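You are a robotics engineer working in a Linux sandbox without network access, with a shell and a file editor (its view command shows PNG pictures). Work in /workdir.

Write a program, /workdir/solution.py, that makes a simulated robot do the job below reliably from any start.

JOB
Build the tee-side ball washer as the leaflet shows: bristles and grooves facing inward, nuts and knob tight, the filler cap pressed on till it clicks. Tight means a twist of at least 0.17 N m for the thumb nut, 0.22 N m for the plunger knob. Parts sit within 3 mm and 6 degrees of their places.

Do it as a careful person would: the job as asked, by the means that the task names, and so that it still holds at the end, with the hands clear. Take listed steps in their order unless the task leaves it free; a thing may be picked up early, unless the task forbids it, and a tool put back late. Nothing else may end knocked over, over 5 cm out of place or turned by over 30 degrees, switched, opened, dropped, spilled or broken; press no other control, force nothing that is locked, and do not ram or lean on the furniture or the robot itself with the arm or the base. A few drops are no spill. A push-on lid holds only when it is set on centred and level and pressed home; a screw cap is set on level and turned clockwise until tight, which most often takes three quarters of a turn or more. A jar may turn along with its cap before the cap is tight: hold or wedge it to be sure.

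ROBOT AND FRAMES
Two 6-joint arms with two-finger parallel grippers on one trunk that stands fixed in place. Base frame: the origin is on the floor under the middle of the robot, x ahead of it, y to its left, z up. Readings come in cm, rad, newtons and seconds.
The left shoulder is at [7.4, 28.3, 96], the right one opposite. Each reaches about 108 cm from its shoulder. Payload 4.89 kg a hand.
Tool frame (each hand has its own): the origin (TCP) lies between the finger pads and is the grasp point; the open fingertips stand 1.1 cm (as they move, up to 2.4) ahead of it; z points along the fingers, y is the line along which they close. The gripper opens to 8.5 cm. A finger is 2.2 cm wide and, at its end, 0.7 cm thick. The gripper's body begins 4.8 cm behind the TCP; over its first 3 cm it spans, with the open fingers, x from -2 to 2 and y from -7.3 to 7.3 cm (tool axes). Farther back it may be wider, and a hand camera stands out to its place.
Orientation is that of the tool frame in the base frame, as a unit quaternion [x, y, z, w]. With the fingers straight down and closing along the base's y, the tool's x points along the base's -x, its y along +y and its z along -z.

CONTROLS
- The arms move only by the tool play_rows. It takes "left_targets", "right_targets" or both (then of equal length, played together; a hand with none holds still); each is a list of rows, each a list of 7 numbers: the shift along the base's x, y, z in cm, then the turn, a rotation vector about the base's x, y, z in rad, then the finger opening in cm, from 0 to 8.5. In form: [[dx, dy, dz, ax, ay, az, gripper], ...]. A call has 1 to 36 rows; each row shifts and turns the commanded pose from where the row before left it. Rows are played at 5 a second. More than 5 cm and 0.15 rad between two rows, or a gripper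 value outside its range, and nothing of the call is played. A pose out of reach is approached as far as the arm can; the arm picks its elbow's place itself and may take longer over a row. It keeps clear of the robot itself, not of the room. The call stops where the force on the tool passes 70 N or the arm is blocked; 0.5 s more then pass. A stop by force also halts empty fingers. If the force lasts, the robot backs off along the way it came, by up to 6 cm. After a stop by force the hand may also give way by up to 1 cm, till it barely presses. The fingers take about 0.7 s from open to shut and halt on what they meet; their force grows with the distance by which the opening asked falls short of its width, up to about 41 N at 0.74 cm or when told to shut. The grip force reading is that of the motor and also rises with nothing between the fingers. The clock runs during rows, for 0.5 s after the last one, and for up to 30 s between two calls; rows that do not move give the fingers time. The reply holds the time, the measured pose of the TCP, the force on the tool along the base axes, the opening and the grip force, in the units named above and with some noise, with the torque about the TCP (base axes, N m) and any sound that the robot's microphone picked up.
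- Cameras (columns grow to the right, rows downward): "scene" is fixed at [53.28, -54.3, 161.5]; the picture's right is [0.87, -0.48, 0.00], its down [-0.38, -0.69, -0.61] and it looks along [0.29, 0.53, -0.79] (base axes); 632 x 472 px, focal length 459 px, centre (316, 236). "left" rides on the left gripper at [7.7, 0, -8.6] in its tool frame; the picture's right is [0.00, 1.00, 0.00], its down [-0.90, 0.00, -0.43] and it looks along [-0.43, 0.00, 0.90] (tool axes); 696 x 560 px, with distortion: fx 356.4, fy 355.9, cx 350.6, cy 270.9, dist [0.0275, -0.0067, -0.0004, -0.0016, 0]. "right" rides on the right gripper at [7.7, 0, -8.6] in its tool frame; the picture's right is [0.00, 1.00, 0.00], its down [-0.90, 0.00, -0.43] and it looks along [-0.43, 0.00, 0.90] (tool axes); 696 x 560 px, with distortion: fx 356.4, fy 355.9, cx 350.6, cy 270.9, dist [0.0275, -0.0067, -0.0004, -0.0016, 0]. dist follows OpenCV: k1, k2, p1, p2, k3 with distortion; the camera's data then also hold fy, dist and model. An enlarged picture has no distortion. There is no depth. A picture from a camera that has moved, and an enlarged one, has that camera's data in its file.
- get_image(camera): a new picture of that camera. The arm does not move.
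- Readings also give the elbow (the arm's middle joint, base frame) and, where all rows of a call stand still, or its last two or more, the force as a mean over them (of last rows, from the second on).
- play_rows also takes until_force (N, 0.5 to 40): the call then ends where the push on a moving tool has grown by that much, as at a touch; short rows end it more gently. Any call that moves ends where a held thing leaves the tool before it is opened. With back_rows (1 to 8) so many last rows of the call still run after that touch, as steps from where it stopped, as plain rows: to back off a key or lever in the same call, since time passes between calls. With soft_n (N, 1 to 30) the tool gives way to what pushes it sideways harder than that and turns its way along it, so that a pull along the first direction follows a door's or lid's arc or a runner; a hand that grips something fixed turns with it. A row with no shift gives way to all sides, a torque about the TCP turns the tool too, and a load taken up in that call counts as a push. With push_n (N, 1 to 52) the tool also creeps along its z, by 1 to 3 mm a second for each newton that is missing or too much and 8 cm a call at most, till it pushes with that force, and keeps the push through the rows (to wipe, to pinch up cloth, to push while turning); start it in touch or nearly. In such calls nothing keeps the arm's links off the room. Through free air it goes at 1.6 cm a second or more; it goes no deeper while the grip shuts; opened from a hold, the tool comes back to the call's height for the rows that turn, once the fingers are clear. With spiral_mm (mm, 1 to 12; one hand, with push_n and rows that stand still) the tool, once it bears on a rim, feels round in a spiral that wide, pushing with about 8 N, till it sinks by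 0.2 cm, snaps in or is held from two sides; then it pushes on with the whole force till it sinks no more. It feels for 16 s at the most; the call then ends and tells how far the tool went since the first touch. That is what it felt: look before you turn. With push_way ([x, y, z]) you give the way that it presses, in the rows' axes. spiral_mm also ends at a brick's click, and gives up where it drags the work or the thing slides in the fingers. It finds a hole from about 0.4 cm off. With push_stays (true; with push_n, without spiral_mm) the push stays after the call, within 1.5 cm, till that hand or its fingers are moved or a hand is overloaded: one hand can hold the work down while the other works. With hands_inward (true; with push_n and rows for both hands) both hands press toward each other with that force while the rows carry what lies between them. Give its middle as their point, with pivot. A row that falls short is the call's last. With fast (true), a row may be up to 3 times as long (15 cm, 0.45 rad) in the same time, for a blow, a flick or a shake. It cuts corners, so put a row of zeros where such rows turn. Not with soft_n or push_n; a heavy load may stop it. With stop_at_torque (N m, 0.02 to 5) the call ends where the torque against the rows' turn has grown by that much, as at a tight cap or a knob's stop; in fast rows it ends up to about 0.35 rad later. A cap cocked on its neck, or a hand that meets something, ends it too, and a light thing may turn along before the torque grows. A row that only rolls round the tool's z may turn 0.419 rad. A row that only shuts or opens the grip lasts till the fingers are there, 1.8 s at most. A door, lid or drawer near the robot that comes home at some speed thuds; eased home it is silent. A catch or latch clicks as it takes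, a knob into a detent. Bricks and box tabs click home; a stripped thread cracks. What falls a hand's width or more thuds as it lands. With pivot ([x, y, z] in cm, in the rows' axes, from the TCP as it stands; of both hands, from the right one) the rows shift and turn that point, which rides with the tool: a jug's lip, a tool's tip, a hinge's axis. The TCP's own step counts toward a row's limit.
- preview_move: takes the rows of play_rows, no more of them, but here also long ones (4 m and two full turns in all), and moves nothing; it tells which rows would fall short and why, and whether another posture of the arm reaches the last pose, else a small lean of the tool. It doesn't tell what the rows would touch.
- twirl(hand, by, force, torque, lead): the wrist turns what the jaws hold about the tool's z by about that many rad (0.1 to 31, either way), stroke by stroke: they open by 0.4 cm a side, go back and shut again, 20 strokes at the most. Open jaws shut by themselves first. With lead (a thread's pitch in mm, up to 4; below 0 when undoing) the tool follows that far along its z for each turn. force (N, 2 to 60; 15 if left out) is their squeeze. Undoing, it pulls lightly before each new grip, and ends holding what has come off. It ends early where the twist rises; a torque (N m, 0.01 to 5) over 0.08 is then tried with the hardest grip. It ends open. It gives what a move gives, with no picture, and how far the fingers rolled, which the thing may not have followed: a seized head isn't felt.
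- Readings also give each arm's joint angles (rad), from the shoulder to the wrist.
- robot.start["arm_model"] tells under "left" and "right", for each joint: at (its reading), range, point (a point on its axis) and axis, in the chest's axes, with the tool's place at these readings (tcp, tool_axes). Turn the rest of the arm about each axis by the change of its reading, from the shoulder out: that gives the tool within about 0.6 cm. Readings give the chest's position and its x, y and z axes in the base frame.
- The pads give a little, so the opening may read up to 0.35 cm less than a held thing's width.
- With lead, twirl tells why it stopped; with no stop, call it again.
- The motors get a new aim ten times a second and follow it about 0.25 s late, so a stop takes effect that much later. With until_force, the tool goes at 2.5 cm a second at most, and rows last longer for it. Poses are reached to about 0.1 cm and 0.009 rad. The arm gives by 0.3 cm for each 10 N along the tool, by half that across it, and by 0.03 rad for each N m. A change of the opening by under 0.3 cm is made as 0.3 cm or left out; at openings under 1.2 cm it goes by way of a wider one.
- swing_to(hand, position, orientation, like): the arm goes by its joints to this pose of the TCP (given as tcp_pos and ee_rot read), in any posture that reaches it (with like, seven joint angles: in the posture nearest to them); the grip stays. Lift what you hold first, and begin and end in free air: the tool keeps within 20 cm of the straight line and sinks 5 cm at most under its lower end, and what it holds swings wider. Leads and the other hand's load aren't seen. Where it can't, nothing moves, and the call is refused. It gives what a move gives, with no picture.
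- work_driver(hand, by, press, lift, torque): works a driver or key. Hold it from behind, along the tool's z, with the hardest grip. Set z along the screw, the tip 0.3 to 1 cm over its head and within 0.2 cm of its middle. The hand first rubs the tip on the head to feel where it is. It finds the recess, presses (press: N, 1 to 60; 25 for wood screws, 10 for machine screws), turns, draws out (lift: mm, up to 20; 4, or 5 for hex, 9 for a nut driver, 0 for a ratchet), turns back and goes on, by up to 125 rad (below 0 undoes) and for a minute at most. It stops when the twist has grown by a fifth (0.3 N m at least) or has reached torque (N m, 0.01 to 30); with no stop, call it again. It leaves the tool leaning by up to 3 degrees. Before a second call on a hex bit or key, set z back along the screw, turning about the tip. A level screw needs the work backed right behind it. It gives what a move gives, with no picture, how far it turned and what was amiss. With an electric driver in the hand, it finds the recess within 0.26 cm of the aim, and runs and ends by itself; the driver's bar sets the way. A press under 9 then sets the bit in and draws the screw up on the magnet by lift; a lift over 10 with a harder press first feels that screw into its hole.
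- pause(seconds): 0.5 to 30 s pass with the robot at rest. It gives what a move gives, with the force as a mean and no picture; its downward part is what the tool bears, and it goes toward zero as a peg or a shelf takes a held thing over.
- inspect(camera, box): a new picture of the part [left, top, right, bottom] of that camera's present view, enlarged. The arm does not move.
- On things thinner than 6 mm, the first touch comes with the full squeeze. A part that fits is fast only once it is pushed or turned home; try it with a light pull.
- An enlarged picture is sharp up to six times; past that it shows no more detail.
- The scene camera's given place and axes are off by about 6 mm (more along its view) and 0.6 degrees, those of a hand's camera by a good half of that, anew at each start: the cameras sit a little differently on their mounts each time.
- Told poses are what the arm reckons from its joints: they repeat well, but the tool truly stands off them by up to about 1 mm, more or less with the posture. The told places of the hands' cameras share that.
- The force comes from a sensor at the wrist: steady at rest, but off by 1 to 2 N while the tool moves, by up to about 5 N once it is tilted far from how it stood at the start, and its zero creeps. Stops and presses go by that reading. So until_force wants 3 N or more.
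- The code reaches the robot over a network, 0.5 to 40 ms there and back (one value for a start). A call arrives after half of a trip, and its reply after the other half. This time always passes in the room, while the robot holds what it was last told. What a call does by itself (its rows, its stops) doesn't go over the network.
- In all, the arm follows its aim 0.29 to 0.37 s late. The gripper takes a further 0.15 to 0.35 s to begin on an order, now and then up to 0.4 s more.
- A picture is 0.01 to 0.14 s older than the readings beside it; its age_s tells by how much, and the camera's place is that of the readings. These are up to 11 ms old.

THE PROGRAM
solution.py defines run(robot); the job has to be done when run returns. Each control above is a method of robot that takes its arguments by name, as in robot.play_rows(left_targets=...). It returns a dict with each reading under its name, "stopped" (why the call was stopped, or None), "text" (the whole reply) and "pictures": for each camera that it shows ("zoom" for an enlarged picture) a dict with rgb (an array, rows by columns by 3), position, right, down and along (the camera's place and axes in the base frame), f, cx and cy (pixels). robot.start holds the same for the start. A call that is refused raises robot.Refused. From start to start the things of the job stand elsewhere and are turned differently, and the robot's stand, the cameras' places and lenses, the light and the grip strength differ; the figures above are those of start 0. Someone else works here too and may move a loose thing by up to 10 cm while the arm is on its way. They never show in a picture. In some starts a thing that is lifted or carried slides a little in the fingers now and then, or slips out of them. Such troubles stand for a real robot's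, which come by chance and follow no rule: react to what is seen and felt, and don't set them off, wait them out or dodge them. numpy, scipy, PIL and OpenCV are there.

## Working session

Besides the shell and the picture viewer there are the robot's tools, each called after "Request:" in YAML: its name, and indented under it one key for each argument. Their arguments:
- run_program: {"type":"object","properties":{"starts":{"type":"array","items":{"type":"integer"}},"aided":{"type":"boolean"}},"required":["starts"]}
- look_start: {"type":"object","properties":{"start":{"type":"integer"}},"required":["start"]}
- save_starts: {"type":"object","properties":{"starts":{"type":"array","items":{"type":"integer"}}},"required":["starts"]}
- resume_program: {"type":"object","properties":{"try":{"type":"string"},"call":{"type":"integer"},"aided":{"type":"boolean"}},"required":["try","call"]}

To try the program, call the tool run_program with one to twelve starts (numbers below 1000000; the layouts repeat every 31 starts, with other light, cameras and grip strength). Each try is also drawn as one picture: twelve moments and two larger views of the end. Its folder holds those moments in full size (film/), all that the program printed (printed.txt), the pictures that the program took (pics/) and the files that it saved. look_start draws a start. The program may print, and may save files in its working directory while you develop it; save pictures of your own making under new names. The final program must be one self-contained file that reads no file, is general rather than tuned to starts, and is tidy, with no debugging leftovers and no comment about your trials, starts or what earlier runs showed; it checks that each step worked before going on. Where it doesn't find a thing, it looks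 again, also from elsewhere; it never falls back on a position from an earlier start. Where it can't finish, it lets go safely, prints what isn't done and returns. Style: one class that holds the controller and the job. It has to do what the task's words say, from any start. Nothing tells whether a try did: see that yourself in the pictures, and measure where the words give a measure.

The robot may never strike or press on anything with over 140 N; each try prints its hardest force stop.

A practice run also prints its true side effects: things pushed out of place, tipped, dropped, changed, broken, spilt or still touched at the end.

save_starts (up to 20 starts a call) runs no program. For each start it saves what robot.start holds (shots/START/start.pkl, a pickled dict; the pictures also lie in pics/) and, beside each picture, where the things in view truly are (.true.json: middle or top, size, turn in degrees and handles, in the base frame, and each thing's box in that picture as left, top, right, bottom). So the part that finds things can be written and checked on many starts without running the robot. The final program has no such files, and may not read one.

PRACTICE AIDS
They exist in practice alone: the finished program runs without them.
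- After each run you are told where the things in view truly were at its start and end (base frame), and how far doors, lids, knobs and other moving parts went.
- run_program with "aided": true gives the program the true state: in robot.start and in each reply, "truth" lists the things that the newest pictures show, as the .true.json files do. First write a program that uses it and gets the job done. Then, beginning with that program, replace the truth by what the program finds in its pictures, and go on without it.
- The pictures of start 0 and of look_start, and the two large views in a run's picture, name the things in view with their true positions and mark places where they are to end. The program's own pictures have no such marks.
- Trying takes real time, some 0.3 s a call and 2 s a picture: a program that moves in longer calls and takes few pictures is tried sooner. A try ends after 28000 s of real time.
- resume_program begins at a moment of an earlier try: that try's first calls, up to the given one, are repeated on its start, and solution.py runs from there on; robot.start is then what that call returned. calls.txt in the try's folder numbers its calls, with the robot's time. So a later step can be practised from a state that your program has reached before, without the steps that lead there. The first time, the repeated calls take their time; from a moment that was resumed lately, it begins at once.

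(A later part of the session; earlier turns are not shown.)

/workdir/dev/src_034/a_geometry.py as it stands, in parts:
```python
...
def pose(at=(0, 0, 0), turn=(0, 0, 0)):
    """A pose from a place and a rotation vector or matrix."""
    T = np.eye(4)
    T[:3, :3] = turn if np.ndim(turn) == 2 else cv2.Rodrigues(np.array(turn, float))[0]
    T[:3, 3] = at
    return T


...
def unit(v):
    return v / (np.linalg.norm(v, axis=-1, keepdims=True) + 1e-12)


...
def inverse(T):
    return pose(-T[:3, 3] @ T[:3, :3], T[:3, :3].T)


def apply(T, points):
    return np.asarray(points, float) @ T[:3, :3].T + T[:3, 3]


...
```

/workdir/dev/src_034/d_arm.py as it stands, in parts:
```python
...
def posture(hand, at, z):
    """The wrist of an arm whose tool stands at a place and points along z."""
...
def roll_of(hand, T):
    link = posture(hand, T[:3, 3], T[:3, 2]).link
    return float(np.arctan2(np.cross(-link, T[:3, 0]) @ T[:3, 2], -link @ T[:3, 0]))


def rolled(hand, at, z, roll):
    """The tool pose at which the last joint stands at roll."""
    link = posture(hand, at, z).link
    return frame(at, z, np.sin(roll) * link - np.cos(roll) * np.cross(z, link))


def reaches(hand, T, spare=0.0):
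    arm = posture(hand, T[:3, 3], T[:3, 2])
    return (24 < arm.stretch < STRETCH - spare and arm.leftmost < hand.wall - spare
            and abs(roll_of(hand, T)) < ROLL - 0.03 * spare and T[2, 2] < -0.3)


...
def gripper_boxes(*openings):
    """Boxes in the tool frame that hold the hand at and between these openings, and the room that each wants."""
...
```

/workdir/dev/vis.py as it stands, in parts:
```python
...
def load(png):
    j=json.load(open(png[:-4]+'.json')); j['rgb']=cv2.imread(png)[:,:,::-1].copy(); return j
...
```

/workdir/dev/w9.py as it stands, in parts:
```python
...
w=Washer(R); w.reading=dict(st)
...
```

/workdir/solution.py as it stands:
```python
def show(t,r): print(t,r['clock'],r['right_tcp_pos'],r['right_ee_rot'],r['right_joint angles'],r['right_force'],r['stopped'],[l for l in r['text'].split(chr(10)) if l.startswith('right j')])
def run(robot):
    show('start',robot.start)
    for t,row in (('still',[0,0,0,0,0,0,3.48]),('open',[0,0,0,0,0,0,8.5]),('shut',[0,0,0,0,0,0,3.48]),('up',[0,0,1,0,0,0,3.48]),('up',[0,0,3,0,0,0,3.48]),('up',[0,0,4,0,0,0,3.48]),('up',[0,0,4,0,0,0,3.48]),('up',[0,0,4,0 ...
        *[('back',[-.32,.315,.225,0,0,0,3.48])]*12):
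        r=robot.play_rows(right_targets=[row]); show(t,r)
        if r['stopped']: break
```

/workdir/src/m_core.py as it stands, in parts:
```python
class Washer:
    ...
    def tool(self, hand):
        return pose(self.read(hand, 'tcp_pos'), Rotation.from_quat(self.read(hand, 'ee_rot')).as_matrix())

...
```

Request:
resume_program:
  try: "035_start1056"
  call: 425

```text
start 1056: the program ran to its end; ended at 1329 s after 2 calls; force stops 1, the hardest at 352 N; side effects: pressed on teewasher bench with the arm or base; picture: runs/039_start1056/film.png
truly, at the start (base frame, cm): washer tub middle [88.1, 13.6, 81.5], turned 15.0 degrees; brush strip middle [79.0, 43.6, 80.4], turned -91.0 degrees; brush strip middle [78.9, 38.6, 80.4], turned -91.0 degrees; brush strip middle [78.8, 33.6, 80.4], turned -91.0 degrees; brush strip middle [78.7, 28.6, 80.4], turned -91.0 degrees; guide rail middle [71.4, 44.7, 80.4], turned -91.0 degrees; guide rail middle [71.3, 40.2, 80.4], turned -91.0 degrees; ball paddle middle [71.1, 31.2, 82.8], turned -91.0 degrees; lid gasket middle [95.7, -9.8, 75.4], turned -95.0 degrees; washer cover middle [74.8, -7.3, 75.6], turned -139.0 degrees; splash bumper middle [86.8, -23.9, 75.4], turned 164.0 degrees; thumb nut middle [73.4, 19.2, 74.5], turned 52.0 degrees; thumb nut middle [67.6, -38.4, 74.5], turned 29.0 degrees; thumb nut middle [71.0, -26.3, 75.5], turned 141.0 degrees; thumb nut middle [94.8, -30.5, 75.1], turned -127.0 degrees; plunger knob middle [101.7, 7.1, 76.0], turned 12.0 degrees
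truly, at the end (base frame, cm): washer tub middle [85.7, 2.2, 82.1], turned 60.0 degrees; ball paddle middle [85.9, 2.2, 84.2], turned 60.0 degrees; lid gasket middle [86.1, 2.4, 86.6], turned 60.0 degrees; washer cover middle [86.1, 2.5, 88.4], turned 60.0 degrees; splash bumper middle [86.8, -23.9, 75.4], turned 164.0 degrees; thumb nut middle [87.0, -4.6, 89.1], turned 53.0 degrees; thumb nut middle [80.2, 0.8, 89.4], turned 79.0 degrees; thumb nut middle [84.6, 8.4, 88.8], turned -157.0 degrees; plunger knob middle [101.7, 7.1, 76.0], turned 12.0 degrees; filler cap middle [84.3, -41.1, 74.6], turned 171.0 degrees; parts board middle [81.7, -25.3, 74.5], turned -91.0 degrees; gasket rest middle [95.7, -9.8, 74.6], turned -95.0 degrees; leaflet middle [116.1, 4.1, 87.3], turned -91.0 degrees; brush block middle [75.2, 36.2, 76.0], turned -91.0 degrees
start 1325.8 [64.81, -10.42, 77.94] [0.787, -0.323, 0.486, 0.2] [0.611, 0.965, 0.0, 1.698, 3.007, 2.646, -1.958] [-0.5, 1.6, -0.2] None ["right joints allow a turn about the tool's z of: [4.887, -1.047]"]
still 1326.8 [64.81, -10.41, 77.93] [0.788, -0.323, 0.485, 0.199] [0.611, 0.965, 0.0, 1.698, 3.005, 2.644, -1.957] [-0.3, 1.9, 0.0] None ["right joints allow a turn about the tool's z of: [4.887, -1.047]"]
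open 1329.1 [82.06, -14.64, 82.11] [0.555, -0.511, 0.616, 0.228] [0.48, 1.213, 0.0, 1.037, 2.187, 3.007, -1.117] [89.5, -57.8, -47.5] stopped in row 1 (right hand): the force on the tool passed its limit at 352 N (the readings are from after the stop); the commanded pose is now the measured one ["right joints allow a turn about the tool's z of: [1.92, -1.571]"]
```

```bash
cd /workdir/dev && cat > w11.py <<'E'
from w9 import *
def arm_points(hand,T):
    arm=posture(hand,T[:3,3],T[:3,2]); outer=hand.side*np.cross(Z,arm.ahead)
    end=arm.heel+12.7*outer; d=end-(hand.base-0.7*outer); L=np.linalg.norm(d); u=d/L
    a=(42.5**2-39.2**2+L*L)/(2*L); up=unit(Z-u*u[2]); elbow=end-d+a*u+np.sqrt(max(0,42.5**2-a*a))*up
    return arm,end,elbow,outer
def selfroom(hand,T,op):
    arm,end,elbow,outer=arm_points(hand,T); b=gripper_boxes(op); out=[]
    for P in (np.linspace(arm.heel,end+3*outer,9),np.linspace(end,elbow,20),np.linspace(elbow-13.1*outer,hand.base-13.8*outer,20)):
        q=apply(inverse(T),P); d=np.linalg.norm((abs(q[:,None]-b.middle)-b.half).clip(0),axis=2); out.append((round(d.min(),1),int(d.min(0).argmin())))
    return out
if __name__=='__main__':
    T=w.tool(h); print(arm_points(h,T)[1:3])
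    for op in (2.3,3.48,8.5): print(op,selfroom(h,T,op))
    rows=[]
    for f in glob.glob('/workdir/runs/0[23]*/pics/*_zoom.json'):
        j=json.load(open(f)); C=pose(j['position'],Rotation.from_matrix(np.array([j['right'],j['down'],j['along']]).T).as_matrix()); T=C@inverse(CAMERA)
        if T[2,2]<-0.95 and len(rows)>200: continue
        hand=w.left if 'left' in str(j.get('camera','')) else w.right if 'right' in str(j.get('camera','')) else None
        cands=[hand] if hand else [x for x in w.hands if reaches(x,T,-1)]
        if not cands: continue
        r=[(min(selfroom(x,T,8.5)),x) for x in cands]; (d,k),x=max(r,key=lambda a:a[0])
        arm=posture(x,T[:3,3],T[:3,2])
        rows.append((d,k,x.name,round(float(x.side*T[:3,2]@np.cross(Z,arm.ahead)),2),round(float(T[:3,2]@arm.ahead),2),round(roll_of(x,T),1),len(cands),f[14:]))
    rows.sort(); print(len(rows),j.keys()); [print(r) for r in rows[:14]]
    print(np.percentile([r[0] for r in rows],[1,5,25,50,90]))
E
python w11.py
```

```text
(array([ 48.999, -11.007,  85.407]), array([ 34.19 , -21.385, 120.187]))
2.3 [(np.float64(4.6), 0), (np.float64(4.7), 0), (np.float64(38.9), 2)]
3.48 [(np.float64(4.6), 0), (np.float64(4.7), 0), (np.float64(38.9), 2)]
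8.5 [(np.float64(4.6), 0), (np.float64(4.7), 0), (np.float64(38.9), 2)]
1256 dict_keys(['position', 'right', 'down', 'along', 'f', 'cx', 'cy', 'age_s'])
(np.float64(4.9), 0, 'right', 0.87, 0.21, -2.1, 1, '035_start1056/pics/473_zoom.json')
(np.float64(5.1), 2, 'right', 0.65, -0.38, -0.8, 1, '035_start1064/pics/532_zoom.json')
(np.float64(5.2), 2, 'right', 0.63, -0.39, -0.8, 1, '035_start1064/pics/528_zoom.json')
(np.float64(5.3), 2, 'right', 0.77, 0.33, -2.2, 1, '028_start13/pics/219_zoom.json')
(np.float64(5.4), 2, 'right', 0.4, 0.53, 0.5, 1, '028_start7/pics/412_zoom.json')
(np.float64(5.5), 2, 'right', 0.46, -0.1, -1.3, 1, '033_start1041/pics/417_zoom.json')
(np.float64(5.5), 2, 'right', 0.47, -0.1, -1.3, 1, '033_start1041/pics/424_zoom.json')
(np.float64(5.6), 2, 'right', 0.24, 0.6, 2.1, 2, '030_start26/pics/093_zoom.json')
(np.float64(5.6), 2, 'right', 0.24, 0.61, 2.1, 2, '035_start1058/pics/104_zoom.json')
(np.float64(5.6), 2, 'right', 0.24, 0.61, 2.1, 2, '035_start1066/pics/061_zoom.json')
(np.float64(5.6), 2, 'right', 0.25, 0.6, 2.2, 2, '035_start1063/pics/082_zoom.json')
(np.float64(5.6), 2, 'right', 0.25, 0.61, 2.1, 2, '035_start1064/pics/084_zoom.json')
(np.float64(5.6), 2, 'right', 0.25, 0.61, 2.2, 2, '032_start1032/pics/083_zoom.json')
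(np.float64(5.6), 2, 'right', 0.26, 0.6, 2.2, 2, '033_start1043/pics/033_zoom.json')
[5.6 5.7 6.2 6.6 7.1]
```

```bash
cd /workdir/dev && sed -i 's/d=np.linalg.norm((abs(q\[:,None\]-b.middle)-b.half).clip(0),axis=2);/d=np.linalg.norm((abs(q[:,None]-b.middle)-b.half).clip(0),axis=2); d[:,2]=99;/; s/out.append((round(d.min(),1)/out.append((round(float(d.min()),1)/; s/rows\[:14\]/rows[:30]/' w11.py && cat >> w11.py <<'E'
    print('vertical tool, by roll'); 
    for roll in (0,.8,1.57,2.4,2.97): print(roll,selfroom(h,rolled(h,np.array([65.,-30,75]),-Z,roll),8.5))
    print('sideways lean (toward forearm plane) x roll')
    arm=posture(h,np.array([70.,-20,75]),-Z); outer=h.side*np.cross(Z,arm.ahead)
    for fw in (-45,0,45):
      for a in (-65,-45,20,30,40,50,60):
        z=unit(np.sin(np.radians(a))*outer+np.cos(np.radians(a))*(np.sin(np.radians(fw))*arm.ahead-np.cos(np.radians(fw))*Z))
        print(fw,a,[min(selfroom(h,rolled(h,np.array([70.,-20,75]),z,r),8.5))[0] for r in np.linspace(-2.97,2.97,13)])
E
python w11.py
```

```text
(array([ 48.999, -11.007,  85.407]), array([ 34.19 , -21.385, 120.187]))
2.3 [(4.6, 0), (4.7, 0), (42.8, 3)]
3.48 [(4.6, 0), (4.7, 0), (42.8, 3)]
8.5 [(4.6, 0), (4.7, 0), (42.8, 3)]
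1256 dict_keys(['position', 'right', 'down', 'along', 'f', 'cx', 'cy', 'age_s'])
(4.9, 0, 'right', 0.87, 0.21, -2.1, 1, '035_start1056/pics/473_zoom.json')
(5.4, 3, 'right', 0.65, -0.38, -0.8, 1, '035_start1064/pics/532_zoom.json')
(5.6, 3, 'right', 0.63, -0.39, -0.8, 1, '035_start1064/pics/528_zoom.json')
(6.3, 3, 'right', 0.57, -0.48, -0.7, 1, '028_start7/pics/410_zoom.json')
(6.6, 0, 'right', 0.77, 0.33, -2.2, 1, '028_start13/pics/219_zoom.json')
(6.6, 3, 'right', 0.55, -0.5, -0.6, 1, '028_start7/pics/403_zoom.json')
(6.8, 3, 'right', 0.54, -0.51, -0.6, 1, '031_start1022/pics/462_zoom.json')
(7.0, 3, 'right', 0.53, -0.52, -0.6, 1, '031_start1022/pics/458_zoom.json')
(8.2, 3, 'left', 0.42, -0.74, 0.3, 1, '033_start1055/pics/704_zoom.json')
(8.6, 3, 'right', 0.47, -0.1, -1.3, 1, '033_start1041/pics/424_zoom.json')
(8.7, 3, 'right', 0.46, -0.1, -1.3, 1, '033_start1041/pics/417_zoom.json')
(11.0, 0, 'right', 0.4, 0.53, 0.5, 1, '028_start7/pics/412_zoom.json')
(11.3, 3, 'right', 0.18, -0.64, -0.2, 1, '033_start1043/pics/417_zoom.json')
(11.5, 3, 'right', 0.22, 0.26, 0.0, 1, '033_start1034/pics/614_zoom.json')
(11.6, 4, 'right', 0.25, 0.6, 2.2, 2, '035_start1063/pics/082_zoom.json')
(11.6, 4, 'right', 0.25, 0.61, 2.1, 2, '035_start1064/pics/084_zoom.json')
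(11.6, 4, 'right', 0.25, 0.61, 2.2, 2, '032_start1032/pics/083_zoom.json')
(11.6, 4, 'right', 0.26, 0.6, 2.2, 2, '033_start1043/pics/033_zoom.json')
(11.7, 0, 'right', 0.34, 0.26, 0.9, 1, '028_start30/pics/469_zoom.json')
(11.7, 4, 'right', 0.23, 0.6, 2.1, 2, '029_start7/pics/088_zoom.json')
(11.7, 4, 'right', 0.23, 0.6, 2.1, 2, '032_start1027/pics/106_zoom.json')
(11.7, 4, 'right', 0.23, 0.61, 2.1, 2, '028_start24/pics/061_zoom.json')
(11.7, 4, 'right', 0.23, 0.61, 2.1, 2, '030_start7/pics/090_zoom.json')
(11.7, 4, 'right', 0.23, 0.61, 2.1, 2, '033_start1035/pics/061_zoom.json')
(11.7, 4, 'right', 0.23, 0.61, 2.1, 2, '033_start1038/pics/084_zoom.json')
(11.7, 4, 'right', 0.23, 0.61, 2.1, 2, '033_start1041/pics/061_zoom.json')
(11.7, 4, 'right', 0.23, 0.61, 2.1, 2, '034_start1044/pics/122_zoom.json')
(11.7, 4, 'right', 0.23, 0.61, 2.1, 2, '034_start1049/pics/083_zoom.json')
(11.7, 4, 'right', 0.23, 0.61, 2.1, 2, '035_start1061/pics/086_zoom.json')
(11.7, 4, 'right', 0.24, 0.6, 2.1, 2, '030_start26/pics/093_zoom.json')
[11.41 11.9  12.2  12.4  13.4 ]
vertical tool, by roll
0 [(12.2, 3), (16.4, 0), (44.5, 3)]
0.8 [(13.3, 3), (15.8, 0), (46.3, 3)]
1.57 [(13.5, 0), (15.6, 4), (47.5, 0)]
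2.4 [(12.5, 4), (15.6, 4), (47.9, 4)]
2.97 [(12.5, 4), (15.8, 4), (47.7, 4)]
sideways lean (toward forearm plane) x roll
-45 -65 [12.5, 12.5, 13.5, 13.5, 13.7, 12.6, 12.2, 12.6, 13.7, 13.5, 13.5, 12.5, 12.5]
-45 -45 [12.5, 12.5, 13.5, 13.5, 13.7, 12.6, 12.2, 12.6, 13.7, 13.5, 13.5, 12.5, 12.5]
-45 20 [11.7, 12.1, 12.1, 11.6, 10.0, 10.1, 11.3, 12.2, 12.2, 12.3, 11.6, 11.6, 11.5]
-45 30 [10.9, 11.0, 10.9, 10.2, 8.5, 8.5, 10.4, 11.0, 11.0, 11.4, 10.6, 10.9, 10.6]
-45 40 [10.0, 9.7, 9.6, 8.9, 6.9, 6.9, 9.3, 9.6, 9.6, 10.3, 9.5, 9.9, 9.5]
-45 50 [8.9, 8.2, 8.2, 7.9, 5.3, 5.5, 7.7, 8.2, 8.2, 9.0, 8.4, 8.8, 8.4]
-45 60 [7.8, 6.8, 6.7, 7.4, 3.8, 3.8, 6.1, 6.8, 6.8, 7.5, 7.2, 7.7, 7.2]
0 -65 [12.5, 12.5, 13.5, 13.5, 13.7, 12.6, 12.2, 12.6, 13.7, 13.5, 13.5, 12.5, 12.5]
0 -45 [12.5, 12.5, 13.5, 13.5, 13.7, 12.6, 12.2, 12.6, 13.7, 13.5, 13.5, 12.5, 12.5]
0 20 [11.3, 11.6, 11.6, 10.9, 9.3, 9.5, 10.9, 11.6, 11.6, 11.9, 11.1, 11.3, 11.1]
0 30 [10.4, 10.1, 10.1, 9.3, 7.4, 7.6, 9.7, 10.0, 10.0, 10.6, 9.8, 10.2, 9.9]
0 40 [9.1, 8.4, 8.4, 8.0, 5.5, 5.7, 8.4, 8.4, 8.4, 9.1, 8.6, 8.9, 8.5]
0 50 [7.8, 6.8, 6.8, 7.4, 3.9, 3.9, 6.9, 6.8, 6.9, 7.5, 7.3, 7.7, 7.3]
0 60 [6.7, 5.4, 5.4, 6.8, 3.0, 2.3, 5.4, 5.6, 5.6, 6.0, 6.3, 6.6, 6.1]
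45 -65 [12.5, 12.5, 13.5, 13.5, 13.7, 12.6, 12.2, 12.6, 13.7, 13.5, 13.5, 12.5, 12.5]
45 -45 [12.5, 12.5, 13.5, 13.5, 13.7, 12.6, 12.2, 12.6, 13.7, 13.5, 13.5, 12.5, 12.5]
45 20 [10.7, 10.6, 10.6, 9.8, 8.1, 8.3, 10.2, 10.6, 10.6, 11.1, 10.3, 10.6, 10.3]
45 30 [9.1, 8.5, 8.4, 8.0, 5.6, 5.8, 8.5, 8.4, 8.4, 9.2, 8.6, 8.9, 8.6]
45 40 [7.6, 6.4, 6.4, 7.3, 3.5, 3.4, 6.5, 6.4, 6.5, 7.1, 7.0, 7.4, 6.9]
45 50 [6.1, 4.7, 4.8, 5.9, 2.8, 1.8, 4.5, 5.1, 5.0, 5.2, 5.9, 6.0, 5.6]
45 60 [4.9, 4.0, 3.8, 4.3, 3.5, 0.7, 2.7, 4.8, 3.8, 3.7, 5.4, 4.8, 4.9]
```

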